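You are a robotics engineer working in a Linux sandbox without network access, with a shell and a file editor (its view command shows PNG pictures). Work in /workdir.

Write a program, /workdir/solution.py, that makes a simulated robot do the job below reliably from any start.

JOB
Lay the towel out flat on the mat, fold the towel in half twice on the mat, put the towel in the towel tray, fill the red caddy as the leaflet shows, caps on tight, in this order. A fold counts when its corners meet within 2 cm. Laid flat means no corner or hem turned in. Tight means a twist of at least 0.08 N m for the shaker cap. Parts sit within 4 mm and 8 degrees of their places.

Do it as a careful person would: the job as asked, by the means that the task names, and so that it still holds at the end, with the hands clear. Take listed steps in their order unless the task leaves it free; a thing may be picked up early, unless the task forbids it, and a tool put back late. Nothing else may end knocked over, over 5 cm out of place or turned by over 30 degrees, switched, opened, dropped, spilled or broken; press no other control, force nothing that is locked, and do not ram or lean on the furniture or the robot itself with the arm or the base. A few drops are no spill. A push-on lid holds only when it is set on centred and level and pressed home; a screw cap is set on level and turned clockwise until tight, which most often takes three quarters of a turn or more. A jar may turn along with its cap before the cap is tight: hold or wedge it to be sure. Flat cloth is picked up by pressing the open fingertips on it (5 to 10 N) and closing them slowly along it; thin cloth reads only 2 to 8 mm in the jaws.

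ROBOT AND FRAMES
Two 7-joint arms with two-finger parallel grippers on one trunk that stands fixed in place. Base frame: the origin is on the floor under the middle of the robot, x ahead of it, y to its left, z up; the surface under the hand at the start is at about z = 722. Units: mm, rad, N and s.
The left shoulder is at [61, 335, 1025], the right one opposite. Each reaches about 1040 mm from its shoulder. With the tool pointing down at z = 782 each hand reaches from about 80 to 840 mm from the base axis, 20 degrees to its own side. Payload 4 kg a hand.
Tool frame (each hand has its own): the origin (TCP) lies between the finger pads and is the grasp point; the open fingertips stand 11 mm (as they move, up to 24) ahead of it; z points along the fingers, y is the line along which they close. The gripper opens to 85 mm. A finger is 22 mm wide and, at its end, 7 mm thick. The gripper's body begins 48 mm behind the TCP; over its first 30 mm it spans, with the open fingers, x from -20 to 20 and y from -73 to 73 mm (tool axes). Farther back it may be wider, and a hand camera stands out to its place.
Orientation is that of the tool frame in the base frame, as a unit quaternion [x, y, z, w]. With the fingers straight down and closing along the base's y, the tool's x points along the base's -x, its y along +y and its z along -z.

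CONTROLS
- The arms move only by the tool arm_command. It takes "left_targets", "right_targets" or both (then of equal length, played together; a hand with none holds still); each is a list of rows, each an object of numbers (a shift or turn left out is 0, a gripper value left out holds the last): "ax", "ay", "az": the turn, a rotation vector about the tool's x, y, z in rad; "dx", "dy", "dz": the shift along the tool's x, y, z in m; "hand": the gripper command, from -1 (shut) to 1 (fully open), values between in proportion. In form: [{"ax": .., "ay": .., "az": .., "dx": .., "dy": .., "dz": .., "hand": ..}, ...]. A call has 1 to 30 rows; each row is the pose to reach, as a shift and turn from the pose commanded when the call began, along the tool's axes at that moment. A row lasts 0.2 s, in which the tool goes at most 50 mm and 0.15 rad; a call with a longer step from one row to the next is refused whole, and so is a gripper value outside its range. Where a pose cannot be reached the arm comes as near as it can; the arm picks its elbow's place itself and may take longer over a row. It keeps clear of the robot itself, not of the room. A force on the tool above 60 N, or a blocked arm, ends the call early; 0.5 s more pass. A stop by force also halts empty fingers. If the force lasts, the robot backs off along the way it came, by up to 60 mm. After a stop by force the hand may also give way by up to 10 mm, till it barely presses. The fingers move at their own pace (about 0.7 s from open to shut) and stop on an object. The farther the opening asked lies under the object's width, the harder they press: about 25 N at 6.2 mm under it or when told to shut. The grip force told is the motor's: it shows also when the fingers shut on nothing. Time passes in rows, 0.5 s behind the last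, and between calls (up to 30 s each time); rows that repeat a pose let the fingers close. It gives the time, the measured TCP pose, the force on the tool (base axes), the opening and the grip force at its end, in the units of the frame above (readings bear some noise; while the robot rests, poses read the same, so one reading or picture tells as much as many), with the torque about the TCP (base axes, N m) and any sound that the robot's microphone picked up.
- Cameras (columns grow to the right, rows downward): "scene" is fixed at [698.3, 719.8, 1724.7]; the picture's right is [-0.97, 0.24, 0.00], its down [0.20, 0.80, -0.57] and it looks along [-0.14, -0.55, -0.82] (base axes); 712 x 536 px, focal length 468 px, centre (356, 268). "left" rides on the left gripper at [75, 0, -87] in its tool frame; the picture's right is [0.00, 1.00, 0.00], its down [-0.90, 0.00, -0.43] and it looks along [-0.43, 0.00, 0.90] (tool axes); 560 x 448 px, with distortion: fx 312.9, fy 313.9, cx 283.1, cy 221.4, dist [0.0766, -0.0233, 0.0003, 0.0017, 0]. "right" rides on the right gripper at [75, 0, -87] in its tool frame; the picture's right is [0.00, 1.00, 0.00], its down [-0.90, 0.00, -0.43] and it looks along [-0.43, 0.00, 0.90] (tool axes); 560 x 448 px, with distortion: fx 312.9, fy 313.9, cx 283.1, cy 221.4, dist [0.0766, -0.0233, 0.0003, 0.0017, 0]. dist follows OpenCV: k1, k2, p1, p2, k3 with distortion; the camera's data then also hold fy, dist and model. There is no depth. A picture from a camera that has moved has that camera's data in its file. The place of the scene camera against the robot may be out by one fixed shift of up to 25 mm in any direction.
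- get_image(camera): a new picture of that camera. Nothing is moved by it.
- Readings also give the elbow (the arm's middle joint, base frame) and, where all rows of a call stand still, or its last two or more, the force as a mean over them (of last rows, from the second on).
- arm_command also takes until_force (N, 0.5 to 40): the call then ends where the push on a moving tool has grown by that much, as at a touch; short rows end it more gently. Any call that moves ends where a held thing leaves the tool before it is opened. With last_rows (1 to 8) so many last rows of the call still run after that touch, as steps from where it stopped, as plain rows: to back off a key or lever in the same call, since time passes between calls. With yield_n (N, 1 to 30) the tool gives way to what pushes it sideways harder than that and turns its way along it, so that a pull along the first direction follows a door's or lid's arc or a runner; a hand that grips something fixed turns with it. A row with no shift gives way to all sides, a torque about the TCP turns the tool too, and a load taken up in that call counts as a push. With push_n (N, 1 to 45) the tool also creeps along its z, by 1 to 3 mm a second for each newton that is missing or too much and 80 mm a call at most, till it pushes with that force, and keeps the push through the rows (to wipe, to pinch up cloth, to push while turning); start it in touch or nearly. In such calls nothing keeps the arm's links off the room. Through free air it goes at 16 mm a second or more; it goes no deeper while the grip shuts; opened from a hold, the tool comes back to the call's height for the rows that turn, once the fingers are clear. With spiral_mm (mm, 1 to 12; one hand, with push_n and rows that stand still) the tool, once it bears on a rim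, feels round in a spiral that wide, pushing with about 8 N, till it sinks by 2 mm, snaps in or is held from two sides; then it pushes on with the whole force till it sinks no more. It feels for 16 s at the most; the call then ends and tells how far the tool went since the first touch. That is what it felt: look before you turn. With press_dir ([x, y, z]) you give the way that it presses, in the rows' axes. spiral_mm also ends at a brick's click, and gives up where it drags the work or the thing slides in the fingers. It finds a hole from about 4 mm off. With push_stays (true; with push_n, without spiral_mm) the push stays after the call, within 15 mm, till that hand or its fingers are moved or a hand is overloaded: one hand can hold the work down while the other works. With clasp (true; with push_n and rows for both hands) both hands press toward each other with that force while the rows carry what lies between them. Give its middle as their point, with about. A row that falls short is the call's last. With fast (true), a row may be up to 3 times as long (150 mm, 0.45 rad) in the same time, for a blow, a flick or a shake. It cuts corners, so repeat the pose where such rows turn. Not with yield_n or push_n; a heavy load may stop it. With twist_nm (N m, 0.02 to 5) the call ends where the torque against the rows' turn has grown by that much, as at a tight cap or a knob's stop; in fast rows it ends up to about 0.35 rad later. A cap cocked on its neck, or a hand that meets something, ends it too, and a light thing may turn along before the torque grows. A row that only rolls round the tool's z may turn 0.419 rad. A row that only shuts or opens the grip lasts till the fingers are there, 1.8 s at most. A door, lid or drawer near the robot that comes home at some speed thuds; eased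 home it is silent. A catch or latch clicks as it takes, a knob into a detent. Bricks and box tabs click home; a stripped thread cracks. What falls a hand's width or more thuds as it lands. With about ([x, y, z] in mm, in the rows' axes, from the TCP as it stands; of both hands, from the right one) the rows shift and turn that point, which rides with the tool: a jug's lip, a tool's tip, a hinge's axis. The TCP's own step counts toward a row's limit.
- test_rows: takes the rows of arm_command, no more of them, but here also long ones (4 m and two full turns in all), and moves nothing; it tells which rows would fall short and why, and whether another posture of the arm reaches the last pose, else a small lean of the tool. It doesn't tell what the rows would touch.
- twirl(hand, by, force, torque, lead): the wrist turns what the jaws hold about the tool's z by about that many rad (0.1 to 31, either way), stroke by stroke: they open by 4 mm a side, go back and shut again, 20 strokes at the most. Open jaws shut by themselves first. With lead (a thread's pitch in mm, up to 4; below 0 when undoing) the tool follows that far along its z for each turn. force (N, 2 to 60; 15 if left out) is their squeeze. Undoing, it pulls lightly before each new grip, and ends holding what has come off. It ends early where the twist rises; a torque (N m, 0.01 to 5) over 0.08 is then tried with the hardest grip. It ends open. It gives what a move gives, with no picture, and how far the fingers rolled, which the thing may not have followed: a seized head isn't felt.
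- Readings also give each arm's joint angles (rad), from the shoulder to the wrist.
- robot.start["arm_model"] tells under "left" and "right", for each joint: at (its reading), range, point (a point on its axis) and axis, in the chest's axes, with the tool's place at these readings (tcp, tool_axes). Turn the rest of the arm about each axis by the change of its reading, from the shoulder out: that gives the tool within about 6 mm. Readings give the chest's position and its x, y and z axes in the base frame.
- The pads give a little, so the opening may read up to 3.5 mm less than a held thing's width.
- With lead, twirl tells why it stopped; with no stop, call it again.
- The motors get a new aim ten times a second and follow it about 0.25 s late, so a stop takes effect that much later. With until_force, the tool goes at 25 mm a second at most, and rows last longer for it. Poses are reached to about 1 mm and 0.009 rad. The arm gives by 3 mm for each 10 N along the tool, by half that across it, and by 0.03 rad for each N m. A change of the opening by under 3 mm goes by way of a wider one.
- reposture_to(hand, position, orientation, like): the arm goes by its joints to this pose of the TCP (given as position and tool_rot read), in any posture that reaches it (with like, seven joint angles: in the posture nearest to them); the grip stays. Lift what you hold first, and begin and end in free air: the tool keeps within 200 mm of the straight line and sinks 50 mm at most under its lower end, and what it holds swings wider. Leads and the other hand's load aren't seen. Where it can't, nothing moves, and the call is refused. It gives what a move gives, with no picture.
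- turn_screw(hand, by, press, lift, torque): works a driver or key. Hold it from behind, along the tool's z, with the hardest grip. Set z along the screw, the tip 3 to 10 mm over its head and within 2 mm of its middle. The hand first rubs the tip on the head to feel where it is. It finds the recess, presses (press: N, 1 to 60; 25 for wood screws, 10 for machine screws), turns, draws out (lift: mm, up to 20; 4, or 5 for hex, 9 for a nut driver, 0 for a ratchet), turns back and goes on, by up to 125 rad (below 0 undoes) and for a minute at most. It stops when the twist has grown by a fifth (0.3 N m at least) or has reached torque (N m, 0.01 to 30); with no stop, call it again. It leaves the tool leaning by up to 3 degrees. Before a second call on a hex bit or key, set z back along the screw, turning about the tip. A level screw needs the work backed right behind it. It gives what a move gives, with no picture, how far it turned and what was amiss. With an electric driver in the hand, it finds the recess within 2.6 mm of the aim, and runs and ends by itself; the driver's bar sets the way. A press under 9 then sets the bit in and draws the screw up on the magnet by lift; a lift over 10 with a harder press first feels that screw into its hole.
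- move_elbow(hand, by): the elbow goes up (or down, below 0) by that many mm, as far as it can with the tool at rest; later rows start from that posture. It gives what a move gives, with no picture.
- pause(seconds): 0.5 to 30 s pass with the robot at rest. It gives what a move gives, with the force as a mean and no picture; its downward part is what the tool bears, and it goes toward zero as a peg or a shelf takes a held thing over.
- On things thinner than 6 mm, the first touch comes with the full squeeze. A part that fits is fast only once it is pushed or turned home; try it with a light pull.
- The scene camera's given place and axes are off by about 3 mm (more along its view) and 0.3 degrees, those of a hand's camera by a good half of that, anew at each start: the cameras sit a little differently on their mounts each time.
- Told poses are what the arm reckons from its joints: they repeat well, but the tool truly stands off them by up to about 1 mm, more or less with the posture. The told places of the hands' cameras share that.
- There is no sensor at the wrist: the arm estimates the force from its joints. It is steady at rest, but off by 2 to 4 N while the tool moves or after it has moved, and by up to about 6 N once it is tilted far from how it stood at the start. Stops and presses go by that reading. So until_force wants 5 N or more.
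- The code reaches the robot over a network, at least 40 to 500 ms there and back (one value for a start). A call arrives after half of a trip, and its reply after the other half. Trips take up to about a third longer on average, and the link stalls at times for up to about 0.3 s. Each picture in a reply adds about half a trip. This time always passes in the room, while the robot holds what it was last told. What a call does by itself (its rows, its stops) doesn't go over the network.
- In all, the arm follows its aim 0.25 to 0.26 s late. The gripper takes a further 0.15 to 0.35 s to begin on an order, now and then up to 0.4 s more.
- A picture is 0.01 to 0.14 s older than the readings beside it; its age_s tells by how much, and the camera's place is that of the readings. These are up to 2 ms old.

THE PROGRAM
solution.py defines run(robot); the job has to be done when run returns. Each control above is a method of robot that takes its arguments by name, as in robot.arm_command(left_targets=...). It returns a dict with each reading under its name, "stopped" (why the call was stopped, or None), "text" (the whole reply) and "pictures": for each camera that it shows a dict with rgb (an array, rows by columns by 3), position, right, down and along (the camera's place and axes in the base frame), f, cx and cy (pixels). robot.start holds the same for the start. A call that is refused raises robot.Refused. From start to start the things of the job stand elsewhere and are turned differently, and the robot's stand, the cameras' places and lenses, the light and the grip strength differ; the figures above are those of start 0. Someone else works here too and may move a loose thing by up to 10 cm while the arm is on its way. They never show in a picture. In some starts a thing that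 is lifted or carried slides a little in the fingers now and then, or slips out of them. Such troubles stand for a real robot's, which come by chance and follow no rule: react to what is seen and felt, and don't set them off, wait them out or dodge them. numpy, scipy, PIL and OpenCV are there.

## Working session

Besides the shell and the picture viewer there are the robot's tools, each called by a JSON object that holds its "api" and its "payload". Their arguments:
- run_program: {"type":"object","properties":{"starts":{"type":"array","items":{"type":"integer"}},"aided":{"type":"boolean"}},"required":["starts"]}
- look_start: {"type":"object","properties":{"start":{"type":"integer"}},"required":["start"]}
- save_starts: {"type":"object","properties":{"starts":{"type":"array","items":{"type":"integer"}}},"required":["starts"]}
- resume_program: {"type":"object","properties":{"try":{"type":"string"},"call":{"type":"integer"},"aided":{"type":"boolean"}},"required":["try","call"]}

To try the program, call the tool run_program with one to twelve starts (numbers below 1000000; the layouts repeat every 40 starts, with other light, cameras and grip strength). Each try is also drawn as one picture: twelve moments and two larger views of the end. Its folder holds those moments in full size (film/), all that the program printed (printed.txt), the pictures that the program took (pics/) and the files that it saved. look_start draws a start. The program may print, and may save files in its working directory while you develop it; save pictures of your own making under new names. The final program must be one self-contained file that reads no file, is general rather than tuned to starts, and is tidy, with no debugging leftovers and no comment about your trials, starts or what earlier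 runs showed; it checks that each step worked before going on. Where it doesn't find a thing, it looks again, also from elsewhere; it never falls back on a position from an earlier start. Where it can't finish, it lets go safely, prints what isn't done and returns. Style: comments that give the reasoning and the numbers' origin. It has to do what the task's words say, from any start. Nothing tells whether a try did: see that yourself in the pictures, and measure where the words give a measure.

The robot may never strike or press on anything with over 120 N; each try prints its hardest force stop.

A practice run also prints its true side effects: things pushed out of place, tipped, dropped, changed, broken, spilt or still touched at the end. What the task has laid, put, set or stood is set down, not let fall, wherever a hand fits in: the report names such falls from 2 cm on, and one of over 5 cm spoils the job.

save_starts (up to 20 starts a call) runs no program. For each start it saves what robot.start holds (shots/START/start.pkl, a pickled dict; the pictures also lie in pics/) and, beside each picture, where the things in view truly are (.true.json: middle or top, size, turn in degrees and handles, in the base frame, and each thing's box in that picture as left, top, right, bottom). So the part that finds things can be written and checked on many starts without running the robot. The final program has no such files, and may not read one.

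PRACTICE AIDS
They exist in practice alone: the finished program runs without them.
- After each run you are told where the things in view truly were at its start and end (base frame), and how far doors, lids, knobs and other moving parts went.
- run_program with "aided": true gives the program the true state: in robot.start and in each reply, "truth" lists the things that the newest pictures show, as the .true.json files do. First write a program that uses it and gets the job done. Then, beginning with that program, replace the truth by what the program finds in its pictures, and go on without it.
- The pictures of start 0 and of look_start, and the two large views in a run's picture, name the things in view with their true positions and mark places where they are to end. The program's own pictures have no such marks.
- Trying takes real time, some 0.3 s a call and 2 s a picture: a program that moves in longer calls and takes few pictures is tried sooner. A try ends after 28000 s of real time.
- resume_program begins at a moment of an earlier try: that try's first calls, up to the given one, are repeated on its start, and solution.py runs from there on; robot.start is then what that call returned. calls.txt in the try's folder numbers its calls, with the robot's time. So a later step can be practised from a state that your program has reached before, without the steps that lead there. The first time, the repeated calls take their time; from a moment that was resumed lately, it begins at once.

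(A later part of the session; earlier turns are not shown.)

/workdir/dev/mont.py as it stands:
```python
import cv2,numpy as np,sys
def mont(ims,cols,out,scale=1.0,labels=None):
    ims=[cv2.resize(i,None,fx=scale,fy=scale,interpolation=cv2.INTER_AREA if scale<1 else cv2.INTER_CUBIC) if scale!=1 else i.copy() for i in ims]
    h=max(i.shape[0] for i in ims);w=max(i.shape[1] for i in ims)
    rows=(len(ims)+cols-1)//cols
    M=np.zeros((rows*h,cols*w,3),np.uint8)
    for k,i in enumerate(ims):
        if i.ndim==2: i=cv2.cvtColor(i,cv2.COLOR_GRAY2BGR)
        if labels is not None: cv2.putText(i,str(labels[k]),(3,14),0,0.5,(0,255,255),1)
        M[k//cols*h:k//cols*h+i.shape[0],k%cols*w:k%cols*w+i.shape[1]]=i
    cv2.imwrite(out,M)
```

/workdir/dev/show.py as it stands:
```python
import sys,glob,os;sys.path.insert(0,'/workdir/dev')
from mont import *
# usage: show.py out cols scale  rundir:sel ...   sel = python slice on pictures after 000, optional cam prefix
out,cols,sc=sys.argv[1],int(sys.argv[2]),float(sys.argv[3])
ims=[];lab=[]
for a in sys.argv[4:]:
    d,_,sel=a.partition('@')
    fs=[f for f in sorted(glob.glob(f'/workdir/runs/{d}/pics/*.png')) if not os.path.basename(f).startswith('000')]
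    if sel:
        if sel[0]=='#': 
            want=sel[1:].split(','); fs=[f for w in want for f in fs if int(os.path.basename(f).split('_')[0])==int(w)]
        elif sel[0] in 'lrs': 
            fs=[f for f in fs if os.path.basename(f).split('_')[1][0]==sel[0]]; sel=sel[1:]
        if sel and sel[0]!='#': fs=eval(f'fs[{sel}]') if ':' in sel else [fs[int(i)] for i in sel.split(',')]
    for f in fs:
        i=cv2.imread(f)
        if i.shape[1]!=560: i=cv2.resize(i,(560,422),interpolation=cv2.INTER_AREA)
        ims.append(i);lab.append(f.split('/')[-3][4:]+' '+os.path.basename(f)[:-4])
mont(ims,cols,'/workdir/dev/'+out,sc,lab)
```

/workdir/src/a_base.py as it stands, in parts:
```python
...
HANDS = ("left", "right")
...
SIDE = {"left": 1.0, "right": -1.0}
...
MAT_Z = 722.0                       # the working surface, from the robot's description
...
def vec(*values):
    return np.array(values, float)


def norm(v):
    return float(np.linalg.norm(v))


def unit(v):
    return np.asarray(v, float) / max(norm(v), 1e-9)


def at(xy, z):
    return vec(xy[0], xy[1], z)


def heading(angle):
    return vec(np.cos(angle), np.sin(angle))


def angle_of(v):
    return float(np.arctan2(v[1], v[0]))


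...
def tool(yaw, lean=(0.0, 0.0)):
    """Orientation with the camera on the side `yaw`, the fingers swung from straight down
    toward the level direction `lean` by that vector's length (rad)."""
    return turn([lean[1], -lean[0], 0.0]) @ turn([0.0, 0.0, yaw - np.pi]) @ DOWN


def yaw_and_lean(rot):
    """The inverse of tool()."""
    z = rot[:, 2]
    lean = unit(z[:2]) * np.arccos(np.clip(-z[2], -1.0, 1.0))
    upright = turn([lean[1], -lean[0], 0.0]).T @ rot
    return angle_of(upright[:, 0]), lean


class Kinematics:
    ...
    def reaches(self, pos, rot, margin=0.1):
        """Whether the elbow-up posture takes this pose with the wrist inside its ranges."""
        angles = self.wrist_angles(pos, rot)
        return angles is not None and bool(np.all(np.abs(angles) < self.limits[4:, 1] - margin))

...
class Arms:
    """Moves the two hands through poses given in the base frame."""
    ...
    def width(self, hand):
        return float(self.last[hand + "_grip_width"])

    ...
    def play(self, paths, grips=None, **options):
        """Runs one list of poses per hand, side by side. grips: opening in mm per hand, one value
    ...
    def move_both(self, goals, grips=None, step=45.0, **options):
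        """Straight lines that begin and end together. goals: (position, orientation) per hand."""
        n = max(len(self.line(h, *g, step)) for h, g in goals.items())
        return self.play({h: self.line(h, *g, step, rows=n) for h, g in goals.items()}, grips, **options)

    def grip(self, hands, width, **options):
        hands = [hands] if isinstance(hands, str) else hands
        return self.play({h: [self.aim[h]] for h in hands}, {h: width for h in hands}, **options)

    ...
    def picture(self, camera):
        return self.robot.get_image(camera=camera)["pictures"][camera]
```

{"api": "run_program", "payload": {"starts": [18,21,1,25], "aided": true}}

```text
start 18: the program ran to its end; ended at 80 s after 40 calls; force stops 0; side effects: none; picture: runs/007_start18/film.png
truly, at the start (base frame, mm): towel middle [742.0, 134.0, 739.0], its own corners [[700.0, 191.0, 723.0], [806.0, 162.0, 723.0], [793.0, 112.0, 737.0], [599.0, 59.0, 723.0]], 31% lying open; mat top [600.0, 5.0, 722.0], turned -90.0 degrees; tray top [510.0, -390.0, 724.0], turned -90.0 degrees; spill kit caddy middle [395.0, 357.0, 736.0], turned -91.0 degrees; absorber bottle middle [559.0, 444.0, 757.0], turned -112.0 degrees; eyewash bottle middle [747.0, 298.0, 757.0], turned -8.0 degrees; bag roll middle [752.0, 488.0, 755.0], turned -99.0 degrees; test strip tube middle [507.0, 565.0, 750.0], turned -132.0 degrees; hazard tape middle [599.0, 370.0, 729.0], turned -95.0 degrees; glove pack middle [603.0, 240.0, 752.0], turned -131.0 degrees; shaker cap middle [708.0, 558.0, 727.0], turned -67.0 degrees; dust cap middle [511.0, 298.0, 730.0], turned 180.0 degrees; towel tray middle [510.0, -390.0, 735.0], turned -90.0 degrees
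truly, at the end (base frame, mm): towel middle [470.0, -21.0, 727.0], its own corners [[395.0, -261.0, 723.0], [620.0, -72.0, 723.0], [418.0, 220.0, 723.0], [609.0, 39.0, 723.0]], 51% lying open; mat top [600.0, 5.0, 722.0], turned -90.0 degrees; tray top [510.0, -390.0, 724.0], turned -90.0 degrees; spill kit caddy middle [395.0, 357.0, 736.0], turned -91.0 degrees; absorber bottle middle [559.0, 444.0, 757.0], turned -112.0 degrees; eyewash bottle middle [747.0, 298.0, 757.0], turned -8.0 degrees; bag roll middle [752.0, 488.0, 755.0], turned -99.0 degrees; test strip tube middle [507.0, 565.0, 750.0], turned -132.0 degrees; hazard tape middle [599.0, 370.0, 729.0], turned -95.0 degrees; glove pack middle [603.0, 240.0, 752.0], turned -131.0 degrees; shaker cap middle [708.0, 558.0, 727.0], turned -67.0 degrees; dust cap middle [511.0, 298.0, 730.0], turned 180.0 degrees; towel tray middle [510.0, -390.0, 735.0], turned -90.0 degrees; lockout padlock middle [440.0, -743.0, 755.0], turned -8.0 degrees; pocket lamp middle [523.0, -758.0, 753.0], turned -90.0 degrees
09.0]] 0.11 low 1038.0
  [54|131] n3 l aim [ 421   76 1000] at [436.9, 85.0, 1000.7] w 85.3 F [0.5, -2.3, 1.2]  ['left hand out of reach, approached as far as the arm can: row 3 (row 3: joint 4 at its end (1 is at the shoulder); short by 19.0 mm and 0.0 rad)']
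towel left [[537.0, -56.0, 1415.0], [546.0, -33.0, 1185.0], [546.0, -38.0, 987.0], [606.0, 18.0, 1109.0]] 0.11 low 1038.0
  [56|138] n6 l aim [ 546  -38 1001] at [545.5, -37.9, 1001.8] w 85.3 F [0.6, -1.7, -0.1]  
towel left [[537.0, -56.0, 1415.0], [546.0, -33.0, 1185.0], [546.0, -38.0, 987.0], [606.0, 18.0, 1109.0]] 0.11 low 1038.0
  [60|144] n1 l aim [ 546  -38 1001] at [545.4, -37.5, 1001.7] w 2.0 F [0.6, -1.7, 0.1]  
towel left [[537.0, -56.0, 1415.0], [552.0, -32.0, 1185.0], [546.0, -39.0, 988.0], [605.0, 18.0, 1109.0]] 0.1 low 1044.0
L 429.1570458468555
  [63|159] n10 l aim [ 580  160 1050] at [580.5, 160.6, 1049.9] w 2.0 F [-0.7, -1.2, 1.9] r aim [ 580 -210 1050] at [579.3, -209.6, 1050.4] w 2.0 F [-1.5, 0.8, 0.6]  
   q left [-0.19, 0.447, -0.206, 1.525, -0.679, 1.08, -1.532]
   q right [0.264, 0.487, 0.648, 1.534, -1.009, 1.408, -1.216]
  [66|171] n6 l aim [ 580  205 1050] at [580.2, 205.1, 1049.3] w 2.0 F [-0.6, -1.7, 0.5] r aim [ 580 -255 1050] at [580.1, -254.3, 1050.1] w 2.0 F [-1.2, 2.9, 0.5] {'until_force': 6} 
L 459.4007074439481
towel scene [[578.0, -262.0, 1037.0], [572.0, -49.0, 839.0], [578.0, 214.0, 1040.0], [572.0, 47.0, 840.0]] 0.16 low 1037.0
  [68|176] n3 l aim [640 200 960] at [640.4, 199.6, 960.2] w 2.0 F [-0.4, -1.2, 0.8] r aim [ 640 -250  960] at [640.7, -249.1, 961.2] w 2.0 F [-1.6, -0.3, 0.8]  
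  [71|183] n7 l aim [410 200 752] at [410.3, 200.4, 752.1] w 2.0 F [-1.5, -0.4, 1.1] r aim [ 410 -250  752] at [410.3, -249.5, 752.5] w 2.0 F [0.5, 0.6, 2.5]  
towel scene [[408.0, -259.0, 742.0], [620.0, -72.0, 723.0], [408.0, 210.0, 744.0], [609.0, 39.0, 723.0]] 0.49 low 723.0
  [73|189] n1 l aim [410 200 752] at [410.5, 199.9, 752.3] w 50.0 F [-1.0, -0.5, 0.7] r aim [ 410 -250  752] at [410.4, -249.8, 752.0] w 50.8 F [0.2, 0.2, 0.9]  
  [75|191] n3 l aim [410 235 880] at [410.5, 235.7, 880.0] w 50.0 F [-0.3, -0.1, 0.9] r aim [ 410 -285  880] at [410.5, -284.7, 880.3] w 50.8 F [-1.1, 0.6, -0.5]  
  [79|193] n16 r aim [ 420 -400 1000] at [420.2, -400.1, 999.8] w 50.8 F [0.0, 1.2, -0.3] l aim [ 580  -25 1050] at [579.7, -24.9, 1050.1] w 84.8 F [0.2, 0.3, 0.1]  
towel left [[395.0, -261.0, 723.0], [620.0, -72.0, 723.0], [418.0, 220.0, 723.0], [609.0, 39.0, 723.0]] 0.51 low 723.0

start 21: the program ran to its end; ended at 75 s after 40 calls; force stops 0; side effects: none; picture: runs/007_start21/film.png
truly, at the start (base frame, mm): towel middle [816.0, 201.0, 738.0], its own corners [[741.0, 238.0, 723.0], [855.0, 275.0, 721.0], [882.0, 203.0, 747.0], [785.0, 58.0, 724.0]], 34% lying open; mat top [600.0, 5.0, 722.0], turned -90.0 degrees; tray top [510.0, -390.0, 724.0], turned -90.0 degrees; spill kit caddy middle [419.0, 356.0, 737.0], turned -96.0 degrees; absorber bottle middle [603.0, 356.0, 757.0], turned -178.0 degrees; eyewash bottle middle [758.0, 404.0, 757.0], turned 76.0 degrees; bag roll middle [663.0, 331.0, 755.0], turned -153.0 degrees; test strip tube middle [539.0, 482.0, 750.0], turned -74.0 degrees; hazard tape middle [663.0, 467.0, 729.0], turned -20.0 degrees; glove pack middle [490.0, 556.0, 750.0], turned 36.0 degrees; shaker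 cap middle [677.0, 206.0, 729.0], turned -27.0 degrees; dust cap middle [810.0, 539.0, 730.0], turned 168.0 degrees
truly, at the end (base frame, mm): towel middle [476.0, -17.0, 725.0], its own corners [[392.0, 223.0, 723.0], [623.0, 50.0, 733.0], [401.0, -262.0, 723.0], [628.0, -77.0, 725.0]], 58% lying open; mat top [600.0, 5.0, 722.0], turned -90.0 degrees; tray top [510.0, -390.0, 724.0], turned -90.0 degrees; spill kit caddy middle [419.0, 356.0, 737.0], turned -96.0 degrees; absorber bottle middle [603.0, 356.0, 757.0], turned -178.0 degrees; eyewash bottle middle [758.0, 404.0, 757.0], turned 76.0 degrees; bag roll middle [663.0, 331.0, 755.0], turned -153.0 degrees; test strip tube middle [539.0, 482.0, 750.0], turned -74.0 degrees; hazard tape middle [663.0, 467.0, 729.0], turned -20.0 degrees; glove pack middle [490.0, 556.0, 750.0], turned 36.0 degrees; shaker cap middle [677.0, 206.0, 729.0], turned -27.0 degrees; dust cap middle [810.0, 539.0, 730.0], turned 168.0 degrees; towel tray middle [510.0, -390.0, 735.0], turned -90.0 degrees; lockout padlock middle [440.0, -743.0, 755.0], turned -8.0 degrees; pocket lamp middle [523.0, -758.0, 753.0], turned -90.0 degrees
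182, 2.094, -1.555, 1.381, -0.321]
towel left [[565.0, 23.0, 1009.0], [542.0, -80.0, 1117.0], [534.0, -62.0, 1424.0], [590.0, -106.0, 1219.0]] 0.1 low 1086.0
  [48|125] n3 l aim [ 436  152 1022] at [435.0, 154.4, 1022.8] w 85.1 F [-4.2, 1.5, -3.7]  
towel left [[563.0, 23.0, 1009.0], [543.0, -81.0, 1117.0], [534.0, -62.0, 1424.0], [593.0, -104.0, 1219.0]] 0.1 low 1086.0
  [52|131] n7 l aim [ 563   23 1023] at [563.0, 26.2, 1024.4] w 85.1 F [-5.0, 1.1, -4.6]  
towel left [[562.0, 23.0, 1009.0], [542.0, -80.0, 1117.0], [534.0, -62.0, 1424.0], [591.0, -104.0, 1219.0]] 0.1 low 1067.0
  [55|138] n1 l aim [ 563   23 1023] at [563.0, 26.0, 1024.4] w 1.6 F [-5.2, 0.8, -4.1]  
towel left [[561.0, 30.0, 1012.0], [539.0, -77.0, 1117.0], [534.0, -62.0, 1424.0], [590.0, -103.0, 1218.0]] 0.1 low 1078.0
L 414.5828505859836
  [59|147] n10 l aim [ 580  152 1050] at [580.0, 154.5, 1051.6] w 1.6 F [-1.2, 0.4, -1.3] r aim [ 580 -202 1050] at [579.2, -201.9, 1050.2] w 1.6 F [-0.4, 3.1, -0.8]  
   q left [-0.063, 0.435, -0.033, 1.525, -0.757, 1.126, -1.485]
   q right [2.395, -0.578, 2.227, 1.543, -0.262, 1.009, -1.749]
  [61|152] n6 l aim [ 580  197 1050] at [579.6, 200.0, 1050.8] w 1.6 F [-1.6, -1.9, -0.7] r aim [ 580 -247 1050] at [579.6, -247.3, 1050.5] w 1.6 F [0.3, 1.0, -0.6] {'until_force': 6} 
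L 447.3001006036104
towel scene [[577.0, 210.0, 1045.0], [603.0, 51.0, 847.0], [577.0, -257.0, 1048.0], [607.0, -77.0, 840.0]] 0.22 low 1045.0
  [63|156] n3 l aim [640 194 960] at [639.5, 195.3, 960.5] w 1.6 F [-1.6, -0.7, -0.9] r aim [ 640 -244  960] at [640.2, -242.7, 960.8] w 1.6 F [-1.2, 2.5, 0.4]  
  [66|164] n7 l aim [410 194 752] at [409.3, 194.2, 752.9] w 1.6 F [-0.8, -0.1, 0.5] r aim [ 410 -244  752] at [410.2, -243.1, 751.8] w 2.1 F [0.0, 2.2, 0.8]  
towel scene [[406.0, 206.0, 749.0], [623.0, 50.0, 733.0], [408.0, -253.0, 751.0], [628.0, -77.0, 725.0]] 0.49 low 725.0
  [68|168] n1 l aim [410 194 752] at [409.5, 194.3, 753.0] w 50.4 F [-0.6, -0.7, -0.2] r aim [ 410 -244  752] at [410.2, -243.3, 751.7] w 49.7 F [-0.6, 1.5, -0.3]  
  [70|171] n3 l aim [410 229 880] at [409.1, 230.5, 880.7] w 50.4 F [0.1, -1.7, 0.1] r aim [ 410 -279  880] at [409.8, -277.7, 880.0] w 49.7 F [0.6, 2.1, -2.0]  
  [74|173] n16 r aim [ 420 -400 1000] at [419.5, -399.8, 1000.1] w 49.7 F [1.7, 1.9, -1.9] l aim [ 580  -25 1050] at [579.3, -22.8, 1051.7] w 85.1 F [-2.0, 0.2, 0.4]  
towel left [[392.0, 223.0, 723.0], [623.0, 50.0, 733.0], [401.0, -262.0, 723.0], [628.0, -77.0, 725.0]] 0.58 low 723.0

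start 1: the program ran to its end; ended at 69 s after 40 calls; force stops 0; side effects: none; picture: runs/007_start1/film.png
truly, at the start (base frame, mm): towel middle [773.0, 80.0, 743.0], its own corners [[738.0, 155.0, 725.0], [832.0, 108.0, 728.0], [798.0, 44.0, 767.0], [674.0, -12.0, 723.0]], 27% lying open; mat top [650.0, 5.0, 722.0], turned -90.0 degrees; tray top [560.0, -390.0, 724.0], turned -90.0 degrees; spill kit caddy middle [492.0, 299.0, 738.0], turned -126.0 degrees; absorber bottle middle [862.0, 295.0, 757.0], turned 87.0 degrees; eyewash bottle middle [719.0, 444.0, 757.0], turned -5.0 degrees; bag roll middle [774.0, 395.0, 755.0], turned -167.0 degrees; test strip tube middle [630.0, 402.0, 750.0], turned -101.0 degrees; hazard tape middle [661.0, 311.0, 729.0], turned 166.0 degrees; glove pack middle [814.0, 521.0, 750.0], turned 11.0 degrees; shaker cap middle [547.0, 494.0, 727.0], turned 113.0 degrees; dust cap middle [628.0, 224.0, 732.0], turned 76.0 degrees; towel tray middle [560.0, -390.0, 735.0], turned -90.0 degrees
truly, at the end (base frame, mm): towel middle [522.0, -38.0, 731.0], its own corners [[451.0, -248.0, 723.0], [585.0, -64.0, 723.0], [453.0, 191.0, 723.0], [638.0, 54.0, 723.0]], 44% lying open; mat top [650.0, 5.0, 722.0], turned -90.0 degrees; tray top [560.0, -390.0, 724.0], turned -90.0 degrees; spill kit caddy middle [496.0, 304.0, 737.0], turned -122.0 degrees; absorber bottle middle [862.0, 295.0, 757.0], turned 87.0 degrees; eyewash bottle middle [719.0, 444.0, 757.0], turned -5.0 degrees; bag roll middle [774.0, 395.0, 755.0], turned -167.0 degrees; test strip tube middle [630.0, 402.0, 750.0], turned -101.0 degrees; hazard tape middle [661.0, 311.0, 729.0], turned 166.0 degrees; glove pack middle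 [814.0, 521.0, 750.0], turned 11.0 degrees; shaker cap middle [547.0, 494.0, 727.0], turned 113.0 degrees; dust cap middle [628.0, 224.0, 732.0], turned 76.0 degrees; towel tray middle [560.0, -390.0, 735.0], turned -90.0 degrees; lockout padlock middle [490.0, -743.0, 755.0], turned -8.0 degrees
 0.148, 1.977, -1.754, 1.496, -0.504]
towel left [[532.0, -64.0, 1417.0], [598.0, -21.0, 1227.0], [625.0, -37.0, 1039.0], [524.0, 34.0, 1132.0]] 0.12 low 1075.0
  [47|119] n3 l aim [ 491  104 1051] at [492.2, 106.8, 1051.1] w 85.1 F [-1.1, -1.2, -1.6]  
towel left [[532.0, -64.0, 1417.0], [598.0, -19.0, 1228.0], [625.0, -32.0, 1039.0], [523.0, 32.0, 1132.0]] 0.12 low 1075.0
  [49|126] n7 l aim [ 625  -32 1053] at [626.4, -29.6, 1053.8] w 85.1 F [-2.1, -0.1, -1.2]  
towel left [[533.0, -64.0, 1417.0], [598.0, -20.0, 1227.0], [625.0, -34.0, 1039.0], [523.0, 33.0, 1132.0]] 0.12 low 1075.0
  [51|131] n1 l aim [ 625  -32 1053] at [626.5, -29.6, 1052.7] w 1.6 F [-2.2, -0.6, -0.3]  
towel left [[533.0, -64.0, 1417.0], [597.0, -19.0, 1228.0], [630.0, -37.0, 1041.0], [517.0, 30.0, 1131.0]] 0.12 low 1069.0
L 390.1254285483067
  [54|139] n10 l aim [ 630  140 1050] at [631.7, 143.0, 1048.9] w 1.6 F [-0.9, -1.0, 0.4] r aim [ 630 -190 1050] at [629.5, -189.2, 1051.2] w 2.0 F [-0.2, 0.7, -0.8]  
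   q left [0.173, 0.56, 0.321, 1.342, -0.915, 1.272, -1.457]
   q right [0.126, 0.559, 0.389, 1.351, -0.941, 1.344, -1.368]
  [57|147] n6 l aim [ 630  185 1050] at [630.9, 187.7, 1049.3] w 1.6 F [0.9, -1.4, 0.0] r aim [ 630 -235 1050] at [629.6, -234.4, 1050.9] w 2.0 F [0.4, 0.4, 0.2] {'until_force': 6} 
L 422.1050343220275
towel scene [[625.0, -249.0, 1043.0], [559.0, -54.0, 882.0], [630.0, 190.0, 1036.0], [591.0, 39.0, 824.0]] 0.19 low 1036.0
  [59|151] n3 l aim [690 181 960] at [691.2, 182.8, 959.7] w 1.6 F [0.1, -0.5, -0.4] r aim [ 690 -231  960] at [689.9, -229.6, 961.3] w 2.0 F [-2.3, -1.1, 0.2]  
  [61|158] n7 l aim [460 181 752] at [459.7, 182.6, 752.2] w 1.6 F [1.3, 0.5, -0.2] r aim [ 460 -231  752] at [461.9, -229.3, 752.3] w 2.0 F [0.1, -1.5, -0.6]  
towel scene [[457.0, -246.0, 747.0], [585.0, -64.0, 723.0], [459.0, 187.0, 739.0], [638.0, 54.0, 723.0]] 0.41 low 727.0
  [64|163] n1 l aim [460 181 752] at [459.5, 182.2, 752.2] w 50.0 F [-0.3, -1.0, -0.2] r aim [ 460 -231  752] at [461.6, -229.3, 752.2] w 50.0 F [0.6, -1.1, 1.7]  
  [65|166] n3 l aim [460 216 880] at [460.9, 218.9, 880.0] w 50.4 F [1.0, -0.6, 0.0] r aim [ 460 -266  880] at [460.1, -265.3, 879.8] w 50.0 F [1.0, -0.4, 0.3]  
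  [69|168] n16 r aim [ 420 -400 1000] at [420.0, -399.1, 999.6] w 50.0 F [1.7, -0.2, 0.3] l aim [ 630  -25 1050] at [629.6, -22.9, 1050.4] w 85.1 F [-0.1, 0.4, 0.2]  
towel left [[451.0, -248.0, 723.0], [585.0, -64.0, 723.0], [453.0, 191.0, 723.0], [638.0, 54.0, 723.0]] 0.44 low 723.0

start 25: the program ran to its end; ended at 66 s after 40 calls; force stops 0; side effects: none; picture: runs/007_start25/film.png
truly, at the start (base frame, mm): towel middle [661.0, 81.0, 741.0], its own corners [[633.0, 163.0, 726.0], [719.0, 104.0, 723.0], [773.0, 0.0, 723.0], [561.0, 1.0, 723.0]], 31% lying open; mat top [500.0, 5.0, 722.0], turned -90.0 degrees; tray top [410.0, -390.0, 724.0], turned -90.0 degrees; spill kit caddy middle [383.0, 272.0, 738.0], turned 107.0 degrees; absorber bottle middle [779.0, 361.0, 757.0], turned 99.0 degrees; eyewash bottle middle [459.0, 419.0, 757.0], turned -31.0 degrees; bag roll middle [324.0, 459.0, 755.0], turned 87.0 degrees; test strip tube middle [526.0, 299.0, 750.0], turned 159.0 degrees; hazard tape middle [654.0, 278.0, 731.0], turned 41.0 degrees; glove pack middle [267.0, 464.0, 750.0], turned 139.0 degrees; shaker cap middle [632.0, 390.0, 727.0], turned -176.0 degrees; dust cap middle [640.0, 507.0, 730.0], turned 12.0 degrees
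truly, at the end (base frame, mm): towel middle [392.0, -18.0, 726.0], its own corners [[321.0, -265.0, 723.0], [524.0, -73.0, 723.0], [347.0, 217.0, 756.0], [523.0, 54.0, 723.0]], 59% lying open; mat top [500.0, 5.0, 722.0], turned -90.0 degrees; tray top [410.0, -390.0, 724.0], turned -90.0 degrees; spill kit caddy middle [383.0, 272.0, 738.0], turned 107.0 degrees; absorber bottle middle [779.0, 361.0, 757.0], turned 99.0 degrees; bag roll middle [324.0, 459.0, 755.0], turned 87.0 degrees; test strip tube middle [526.0, 299.0, 750.0], turned 159.0 degrees; hazard tape middle [654.0, 278.0, 731.0], turned 41.0 degrees; glove pack middle [267.0, 464.0, 750.0], turned 139.0 degrees; shaker cap middle [632.0, 390.0, 727.0], turned -176.0 degrees; dust cap middle [640.0, 507.0, 730.0], turned 12.0 degrees; towel tray middle [410.0, -390.0, 735.0], turned -90.0 degrees; leaflet middle [766.0, -415.0, 804.0], turned -88.0 degrees
0], [614.0, 2.0, 1183.0], [527.0, -14.0, 982.0], [633.0, -37.0, 1107.0]] 0.08 low 1035.0
  [46|112] n6 l aim [527 -14 996] at [526.5, -15.1, 996.3] w 84.8 F [1.1, -0.3, 2.4]  
towel left [[540.0, -53.0, 1410.0], [615.0, -3.0, 1183.0], [523.0, -11.0, 982.0], [631.0, -34.0, 1106.0]] 0.09 low 1036.0
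  [48|117] n1 l aim [527 -14 996] at [526.7, -14.7, 996.2] w 1.5 F [0.5, -1.3, 2.7]  
towel left [[540.0, -53.0, 1410.0], [613.0, -5.0, 1183.0], [529.0, -17.0, 983.0], [628.0, -43.0, 1106.0]] 0.09 low 1035.0
L 434.23289833912855
  [51|129] n10 l aim [ 480  162 1050] at [479.8, 161.7, 1050.0] w 1.5 F [1.2, -1.7, 1.4] r aim [ 480 -212 1050] at [480.2, -211.8, 1048.9] w 1.5 F [-2.3, 0.7, 3.7]  
   q left [-0.145, 0.216, -0.093, 1.848, -0.782, 1.052, -1.396]
   q right [0.218, 0.243, 0.522, 1.847, -0.876, 1.255, -1.189]
  [53|137] n6 l aim [ 480  207 1050] at [479.6, 206.6, 1050.1] w 1.5 F [1.4, -0.9, 0.6] r aim [ 480 -257 1050] at [480.6, -257.4, 1049.6] w 1.5 F [0.1, 1.8, 2.1] {'until_force': 6} 
L 464.0013469808035
towel scene [[478.0, -266.0, 1033.0], [475.0, -73.0, 819.0], [479.0, 214.0, 1039.0], [490.0, 67.0, 864.0]] 0.14 low 1033.0
  [54|141] n3 l aim [540 202 960] at [539.4, 201.3, 959.7] w 1.5 F [1.5, -1.8, 1.1] r aim [ 540 -252  960] at [540.6, -252.3, 959.3] w 1.5 F [-0.6, 0.4, 3.3]  
  [58|149] n7 l aim [310 202 752] at [339.1, 201.6, 779.1] w 1.5 F [0.4, -0.7, 0.1] r aim [ 310 -252  752] at [333.5, -253.0, 772.2] w 1.5 F [-0.7, 0.7, 2.6]  ['left hand out of reach, approached as far as the arm can: row 7 (row 7: joint 4 at its end (1 is at the shoulder); short by 40.0 mm and 0.017 rad)', 'right hand out of reach, approached as far as the arm can: row 7 (row 7: joint 4 at its end (1 is at the shoulder); short by 31.0 mm and 0.017 rad)']
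towel scene [[330.0, -264.0, 757.0], [524.0, -73.0, 723.0], [338.0, 210.0, 768.0], [522.0, 54.0, 723.0]] 0.55 low 723.0
  [60|155] n1 l aim [339 202 779] at [339.3, 201.6, 779.2] w 49.5 F [0.7, -0.8, 0.3] r aim [ 334 -253  772] at [333.6, -253.0, 772.2] w 50.0 F [-0.6, 0.6, 2.5]  
  [62|159] n3 l aim [310 237 880] at [311.0, 237.0, 880.5] w 49.5 F [0.8, -0.8, 0.5] r aim [ 310 -287  880] at [310.1, -287.7, 880.2] w 50.0 F [1.8, -0.1, -0.4]  
  [66|162] n16 r aim [ 420 -400 1000] at [419.8, -400.3, 1000.2] w 50.0 F [-1.4, -0.4, -1.8] l aim [ 480  -25 1050] at [480.8, -26.6, 1049.2] w 85.2 F [0.4, -1.7, 0.0]  
towel left [[321.0, -265.0, 723.0], [524.0, -73.0, 723.0], [347.0, 217.0, 756.0], [523.0, 54.0, 723.0]] 0.59 low 723.0
```

```bash
cd /workdir; python3 dev/show.py a.png 4 0.85 007_start18@l-1 007_start21@l-1 007_start1@l-1 007_start25@l-1 007_start18@r0 007_start21@r0 007_start1@r0 007_start25@r0 007_start18@l0 007_start21@l0 007_start1@l0 007_start25@l0; grep -h "^L\|reach" runs/007_start21/printed.txt | cut -c1-250
```

```text
L 198.15420762628267
L 414.5828505859836
L 447.3001006036104
```

View /workdir/dev/a.png

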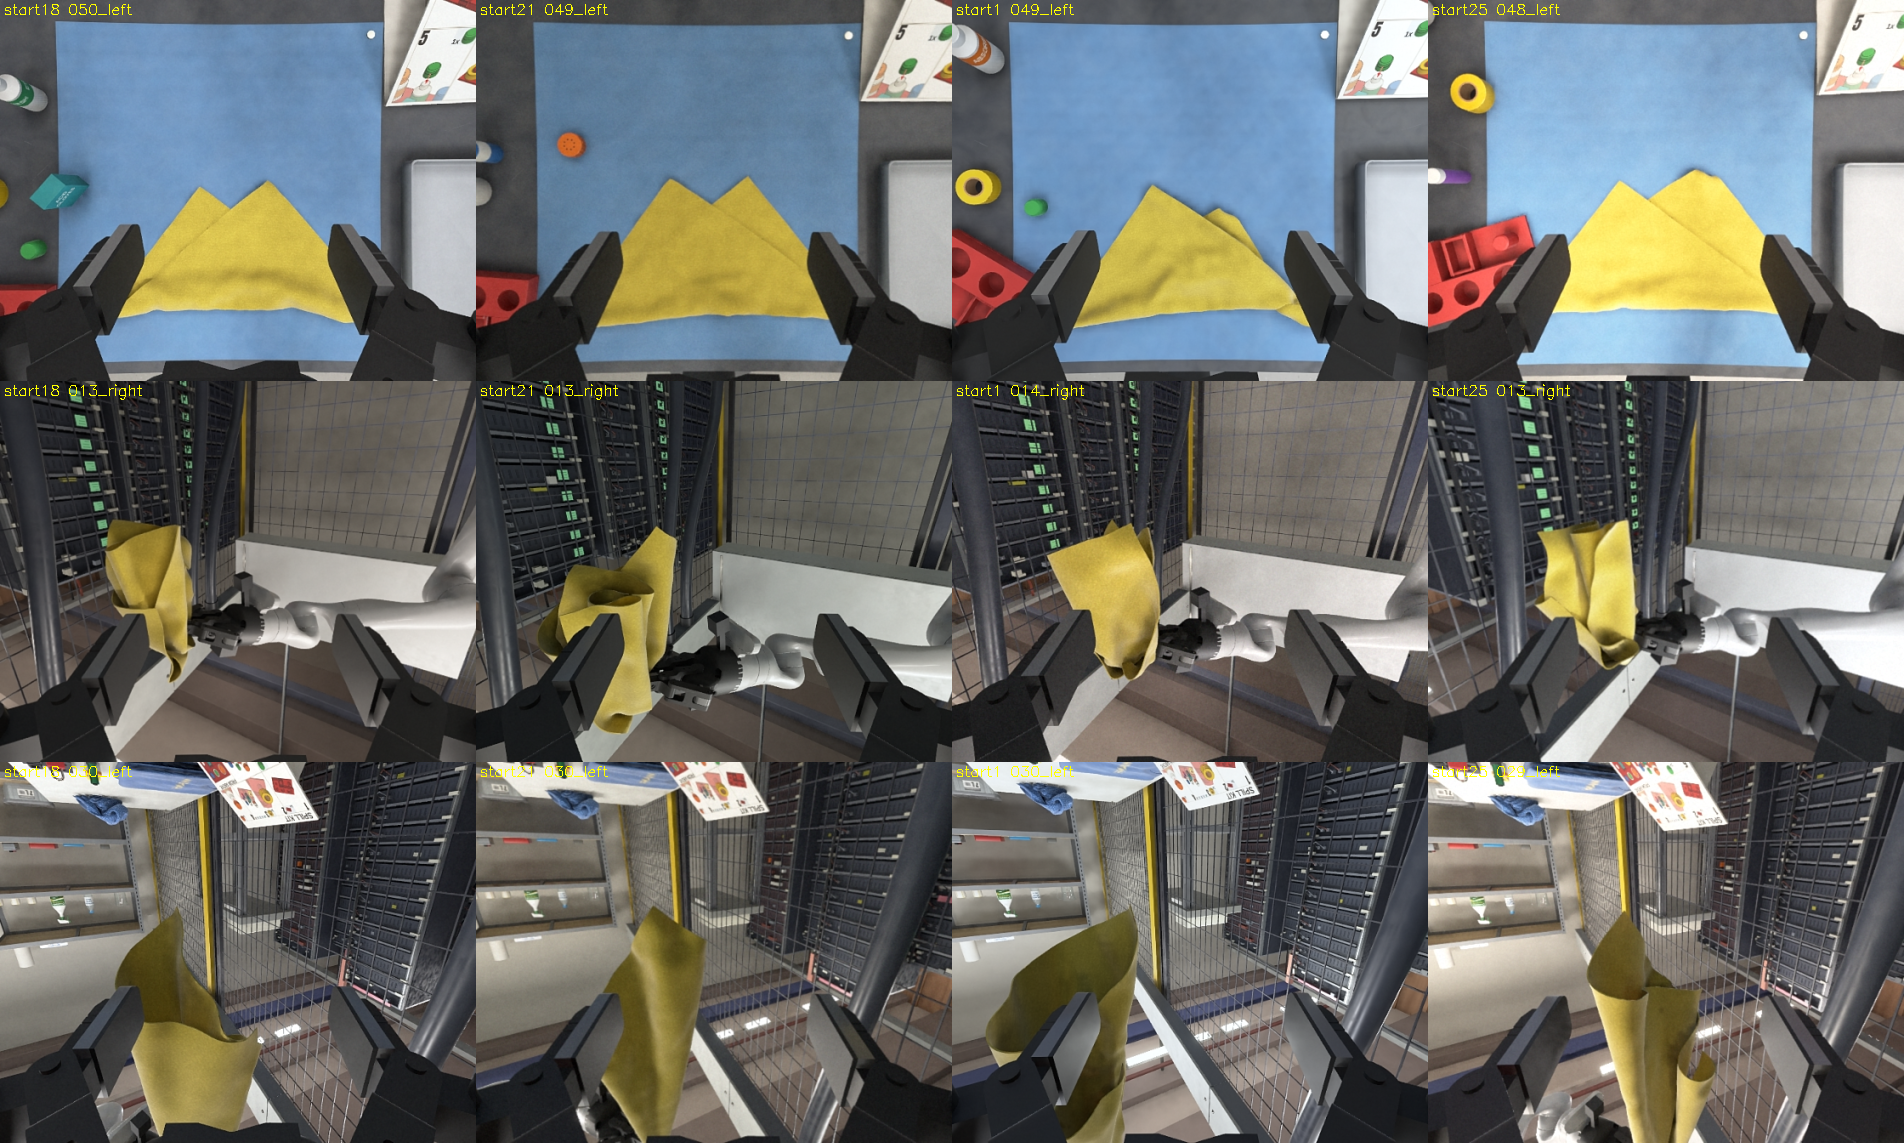

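```bash
cd /workdir; cat > dev/dbg.py <<'E'
import time as _time
_play=Arms.play
_T0=_time.time()
_LOG=open('log.txt','w')
def log(*a):
    print(*a,file=_LOG,flush=True)
def _dplay(self,paths,grips=None,**o):
    ok=_play(self,paths,grips,**o)
    s=' '.join('%s %s>%s w%.1f F%s'%(h[0],np.round(p[-1][0]).astype(int),self.last[h+'_position'],self.width(h),self.last[h+'_contact_force']) for h,p in paths.items())
    ex=[l for l in self.last['text'].split('\n') if ':' not in l[:30] or 'sound' in l or 'heard' in l or 'stopped' in l]
    ex=[l[:170] for l in ex if 'joints allow' not in l]
    log('  [%.0f|%.0f] n%d'%(self.last['time'],_time.time()-_T0,max(len(p) for p in paths.values())),s.replace(', ',','),o or '',ex or '')
    return ok
Arms.play=_dplay
def truth_of(rep,name):
    for t in rep.get('truth') or []:
        if t['name']==name: return t
E
cat > dev/ec.py <<'E'
def look(A,cam='scene'):
    r=A.robot.get_image(camera=cam); t=truth_of(r,'towel')
    if t: log('towel',cam,np.array(t['own_corners']).astype(int).tolist(),t['lies_open'],t['top_z'])
    return t
def best(A,h,xy,axis,prefer=None):
    """tool closing along level direction `axis`, leaning about it as needed"""
    k=A.kin[h]; p=at(xy,745); az=angle_of(p-k.shoulder)
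    a=angle_of(axis)+np.pi/2
    if np.cos(a-az)<0: a+=np.pi
    yaw=a
    if prefer is not None and np.cos(a-prefer)<0: yaw=a+np.pi
    for t in np.arange(0,1.0,0.05):
        R=tool(yaw,heading(a)*t)
        if k.reaches(p,R) and k.reaches(p-R[:,2]*40,R): return R
def pinch(A,spec,w=40,n=7):
    tips={h:(at(xy,MAT_Z+2+11*np.sqrt(1-R[2,2]**2)),R) for h,(xy,R) in spec.items()}
    A.move_both({h:(p-R[:,2]*90,R) for h,(p,R) in tips.items()},{h:w for h in spec})
    A.move_both({h:(p-R[:,2]*27,R) for h,(p,R) in tips.items()})
    A.play({h:[A.aim[h]]*9 for h in spec},{h:np.r_[w,w,w,np.linspace(w,0,6)] for h in spec},push_n=n)
    for h in spec: A.picture(h)
def top(A,m):
    A.move_both({'right':(vec(420,-400,1000),tool(-1.0)),'left':(vec(m[0]-100,m[1]-90,1040),tool(0,(0.44,0)))},{'left':85,'right':85})
    return look(A,'left')
def rel(A,d): A.move_both({h:(A.aim[h][0]+vec(*d),A.aim[h][1]) for h in HANDS})
E
cat > dev/e3.py <<'E'
def run(robot):
    A=Arms(robot)
    T=look(A,'left'); m=vec(*truth_of(robot.start,'mat')['top'])
    C=np.array(T['own_corners'])[:,:2]
    a=np.argmin(C[:,1]); nb=[(a+1)%4,(a+3)%4]; b=min(nb,key=lambda i:norm(C[i]-C[a])); d=[i for i in nb if i!=b][0]; c=(a+2)%4
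    u=unit(C[b]-C[a]); v=unit(C[d]-C[a]); vb=unit(C[c]-C[b])
    pa=C[a]+u*28+v*16; pb=C[b]-u*28+vb*16
    pinch(A,{'right':(pa,best(A,'right',pa,u)),'left':(pb,best(A,'left',pb,u))})
    W=norm(pa-pb)-20
    log('W',W,[yaw_and_lean(A.aim[h][1]) for h in HANDS])
    rel(A,(0,0,150))
    yc=m[1]-95
    yaws={h:(0 if np.cos(yaw_and_lean(A.aim[h][1])[0]-angle_of(u)+np.pi/2)>0 else np.pi) for h in HANDS}
    log(yaws)
    g=lambda x,z,l:{h:(vec(x,yc+SIDE[h]*W/2,z),tool(yaws[h],(l,0))) for h in HANDS}
    A.move_both(g(m[0]-30,1170,0.5)); look(A)
    A.move_both(g(m[0]+170,1130,0.9)); look(A)
    A.move_both(g(m[0]+90,1000,0.6)); look(A)
    A.move_both(g(m[0]-200,765,0.4)); look(A)
    A.move_both(g(m[0]-225,748,0.3)); look(A)
    A.grip(HANDS,45)
    for h in HANDS: A.picture(h)
    rel(A,(0,0,100))
    top(A,m)
E
cat src/a_base.py dev/dbg.py dev/ec.py dev/e3.py > solution.py
```

```text
(no output)
```

{"api": "resume_program", "payload": {"try": "007_start18", "call": 40, "aided": true}}

```text
start 18: the program ran to its end; ended at 118 s after 23 calls; force stops 0; side effects: none; picture: runs/008_start18/film.png
truly, at the start (base frame, mm): towel middle [742.0, 134.0, 739.0], its own corners [[700.0, 191.0, 723.0], [806.0, 162.0, 723.0], [793.0, 112.0, 737.0], [599.0, 59.0, 723.0]], 31% lying open; mat top [600.0, 5.0, 722.0], turned -90.0 degrees; tray top [510.0, -390.0, 724.0], turned -90.0 degrees; spill kit caddy middle [395.0, 357.0, 736.0], turned -91.0 degrees; absorber bottle middle [559.0, 444.0, 757.0], turned -112.0 degrees; eyewash bottle middle [747.0, 298.0, 757.0], turned -8.0 degrees; bag roll middle [752.0, 488.0, 755.0], turned -99.0 degrees; test strip tube middle [507.0, 565.0, 750.0], turned -132.0 degrees; hazard tape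 middle [599.0, 370.0, 729.0], turned -95.0 degrees; glove pack middle [603.0, 240.0, 752.0], turned -131.0 degrees; shaker cap middle [708.0, 558.0, 727.0], turned -67.0 degrees; dust cap middle [511.0, 298.0, 730.0], turned 180.0 degrees; towel tray middle [510.0, -390.0, 735.0], turned -90.0 degrees
truly, at the end (base frame, mm): towel middle [547.0, -1.0, 734.0], its own corners [[480.0, 36.0, 723.0], [372.0, 41.0, 723.0], [640.0, 76.0, 723.0], [600.0, 13.0, 723.0]], 38% lying open; mat top [600.0, 5.0, 722.0], turned -90.0 degrees; tray top [510.0, -390.0, 724.0], turned -90.0 degrees; spill kit caddy middle [395.0, 357.0, 736.0], turned -91.0 degrees; absorber bottle middle [559.0, 444.0, 757.0], turned -112.0 degrees; eyewash bottle middle [747.0, 298.0, 757.0], turned -8.0 degrees; bag roll middle [752.0, 488.0, 755.0], turned -99.0 degrees; test strip tube middle [507.0, 565.0, 750.0], turned -132.0 degrees; hazard tape middle [599.0, 370.0, 729.0], turned -95.0 degrees; glove pack middle [603.0, 240.0, 752.0], turned -131.0 degrees; shaker cap middle [708.0, 558.0, 727.0], turned -67.0 degrees; dust cap middle [511.0, 298.0, 730.0], turned 180.0 degrees; towel tray middle [510.0, -390.0, 735.0], turned -90.0 degrees; lockout padlock middle [440.0, -743.0, 755.0], turned -8.0 degrees; pocket lamp middle [523.0, -758.0, 753.0], turned -90.0 degrees
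```

```bash
cd /workdir; d=$(ls runs | tail -1); echo $d; cat runs/$d/log.txt; python3 dev/show.py a.png 4 0.85 $d@-10:
```

```text
008_start18
towel left [[395, -261, 723], [620, -72, 723], [418, 220, 723], [609, 39, 723]] 0.51 747.0
  [83|162] n9 r [ 426 -230  814]>[424.3,-229.9,813.7] w40.7 F[-0.5,-0.4,1.6] l [589 -77 814]>[589.8,-76.9,815.4] w40.0 F[0.4,0.9,0.5]  
  [84|164] n2 r [ 426 -230  751]>[424.1,-230.2,749.9] w40.7 F[0.4,1.0,2.4] l [589 -77 751]>[589.7,-77.6,750.8] w40.0 F[1.2,-0.3,-0.2]  
  [93|186] n9 r [ 426 -230  751]>[426.0,-228.9,748.3] w0.0 F[1.1,2.6,7.1] l [589 -77 751]>[587.5,-81.6,747.4] w6.9 F[-3.0,-3.4,7.0] {'push_n': 7} 
W 204.16550465497338 [(-0.879898010838991, array([ 0.00106346, -0.0071304 ])), (-0.8691460605430357, array([0.00531257, 0.00194421]))]
  [96|194] n4 l [588 -82 897]>[594.1,-79.7,790.6] w2.4 F[1.0,-1.0,5.6] r [ 426 -229  898]>[423.6,-230.0,785.9] w0.0 F[1.2,0.3,0.2]  ['stopped in row 3 (right hand): the held thing left the tool; the commanded pose is now the measured one']
{'left': 0, 'right': 0}
  [99|200] n10 l [ 570   12 1170]>[571.1,11.4,1163.3] w2.4 F[-1.2,0.0,0.4] r [ 570 -192 1170]>[570.8,-192.2,1169.1] w0.0 F[-1.4,1.2,-0.1]  
towel scene [[557, 90, 926], [605, 21, 1143], [566, 75, 785], [573, -8, 723]] 0.18 1162.0
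  [101|206] n5 l [ 770   12 1130]>[771.1,11.3,1120.3] w2.4 F[-0.1,1.4,-0.3] r [ 770 -192 1130]>[770.8,-193.1,1128.8] w0.0 F[-2.1,-0.5,-0.1]  
towel scene [[754, 58, 899], [810, 21, 1114], [805, 47, 737], [717, 17, 723]] 0.16 1127.0
  [104|211] n4 l [ 690   12 1000]>[689.6,12.6,991.9] w2.4 F[-0.1,0.7,-0.8] r [ 690 -192 1000]>[690.3,-192.2,999.4] w0.0 F[-1.5,0.6,1.1]  
towel scene [[646, 42, 757], [723, 23, 974], [798, 50, 723], [717, 17, 723]] 0.19 991.0
  [107|218] n9 l [400  12 765]>[396.6,15.8,760.0] w2.4 F[0.4,0.8,-0.4] r [ 400 -192  765]>[399.7,-193.1,764.8] w0.0 F[-0.8,0.9,1.9]  
towel scene [[505, 40, 723], [425, 29, 741], [665, 76, 723], [622, 14, 723]] 0.36 764.0
  [109|222] n1 l [375  12 748]>[372.6,14.0,748.7] w2.4 F[1.0,1.8,14.5] r [ 375 -192  748]>[374.9,-192.1,748.1] w0.0 F[1.6,0.6,2.5]  
towel scene [[481, 37, 723], [404, 24, 735], [641, 75, 723], [600, 13, 723]] 0.36 764.0
  [112|227] n1 l [375  12 748]>[372.7,14.2,748.9] w45.2 F[-0.3,-0.8,0.4] r [ 375 -192  748]>[375.3,-192.8,747.2] w45.2 F[0.4,0.5,2.1]  
  [114|232] n3 l [375  12 848]>[372.0,14.7,843.6] w45.2 F[0.4,0.1,-0.2] r [ 375 -192  848]>[375.0,-192.5,847.2] w45.2 F[-2.3,-0.2,0.2]  
  [117|233] n9 r [ 420 -400 1000]>[420.3,-400.7,999.6] w85.3 F[-0.4,1.6,-0.1] l [ 500  -85 1040]>[499.7,-85.2,1032.6] w85.3 F[0.3,0.3,0.1]  
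towel left [[480, 36, 723], [372, 41, 723], [640, 76, 723], [600, 13, 723]] 0.38 762.0
```

View /workdir/dev/a.png

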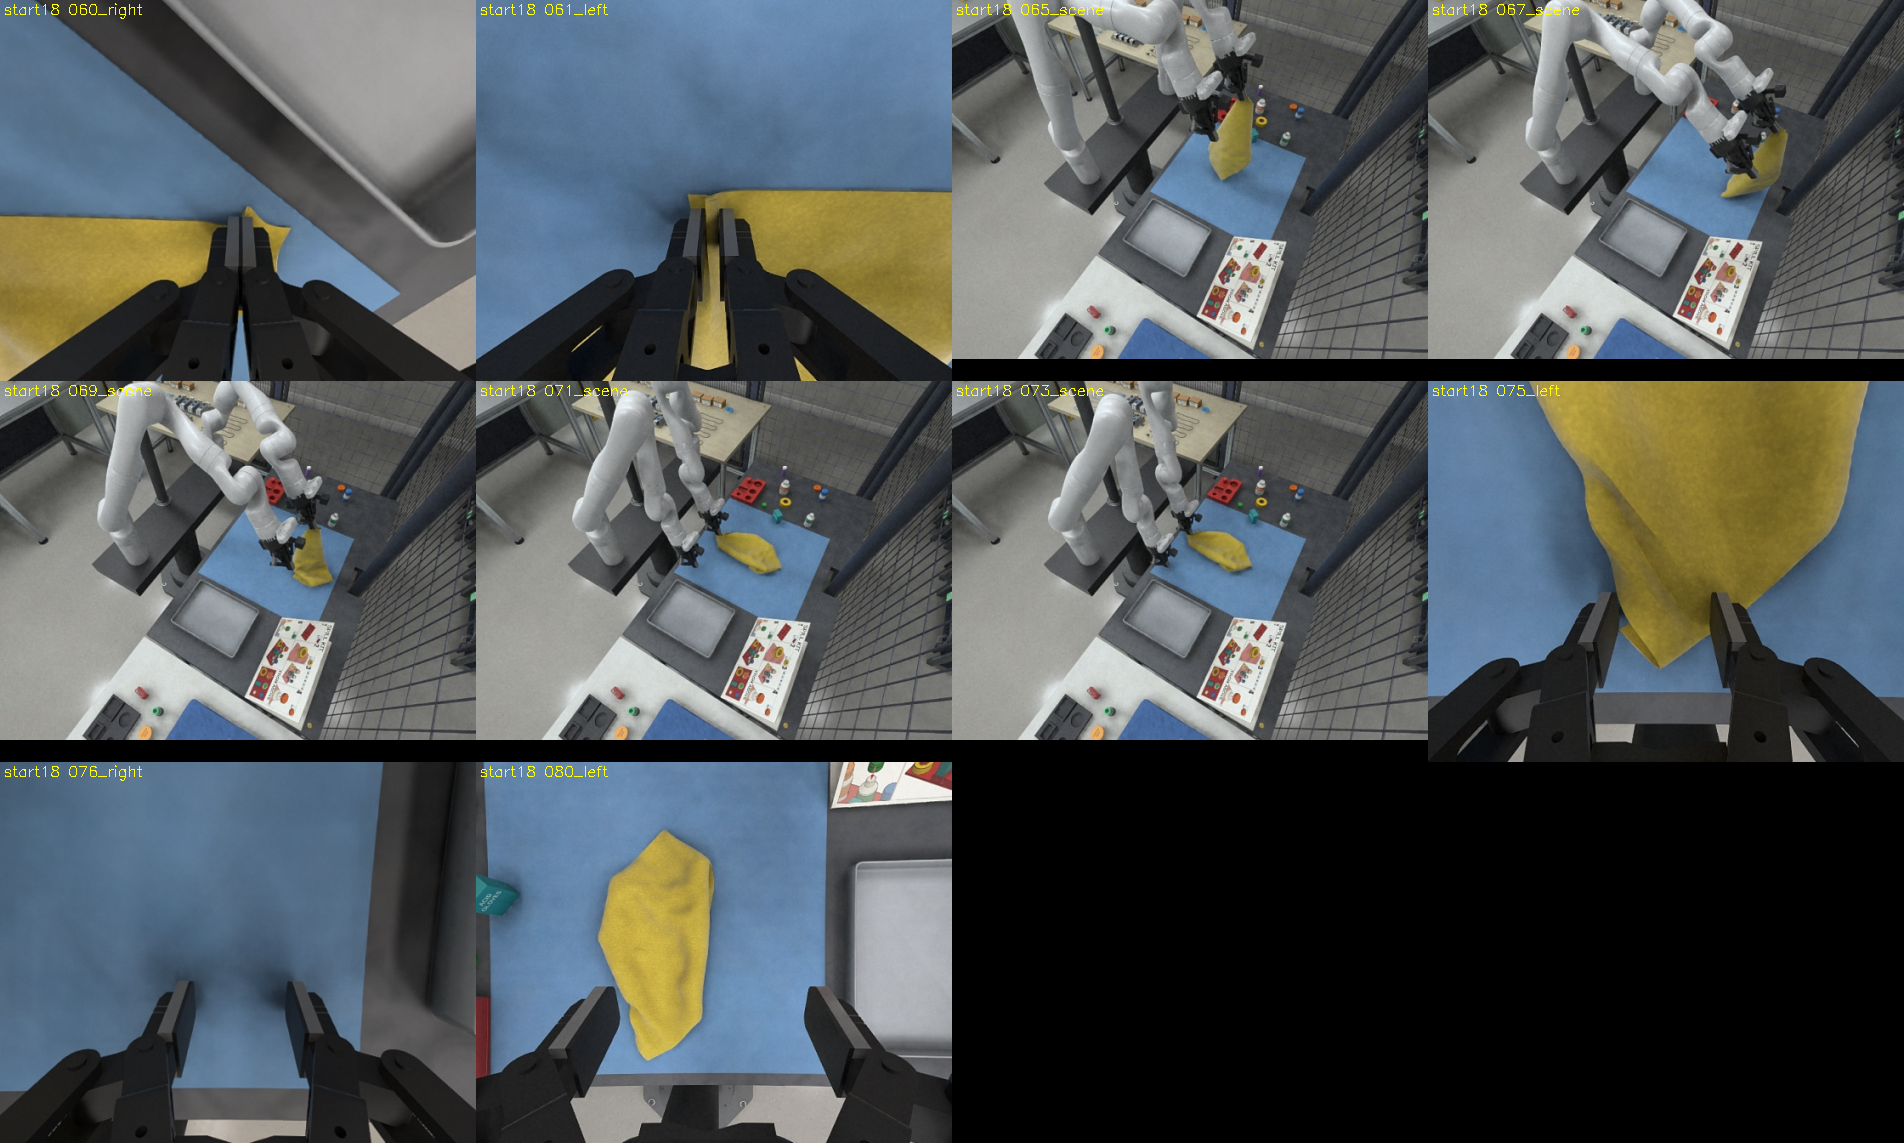

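```bash
cd /workdir; python3 - <<'E'
s=open('dev/e3.py').read()
s=s.replace("u*28","u*40").replace("best(A,'left',pb,u))})","best(A,'left',pb,u))},w=60)\n    if min(A.width(h) for h in HANDS)<1: return").replace("W=norm(pa-pb)-20","W=norm(pa-pb)-45")
open('dev/e3.py','w').write(s)
E
cat > dev/last.sh <<'E'
cd /workdir; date; d=$(ls runs | tail -1); echo $d; cat runs/$d/log.txt | cut -c1-260 | grep -E "${2:-.}"; python3 dev/show.py a.png 4 ${3:-0.7} $d@$1
E
cat src/a_base.py dev/dbg.py dev/ec.py dev/e3.py > solution.py
```

```text
(no output)
```

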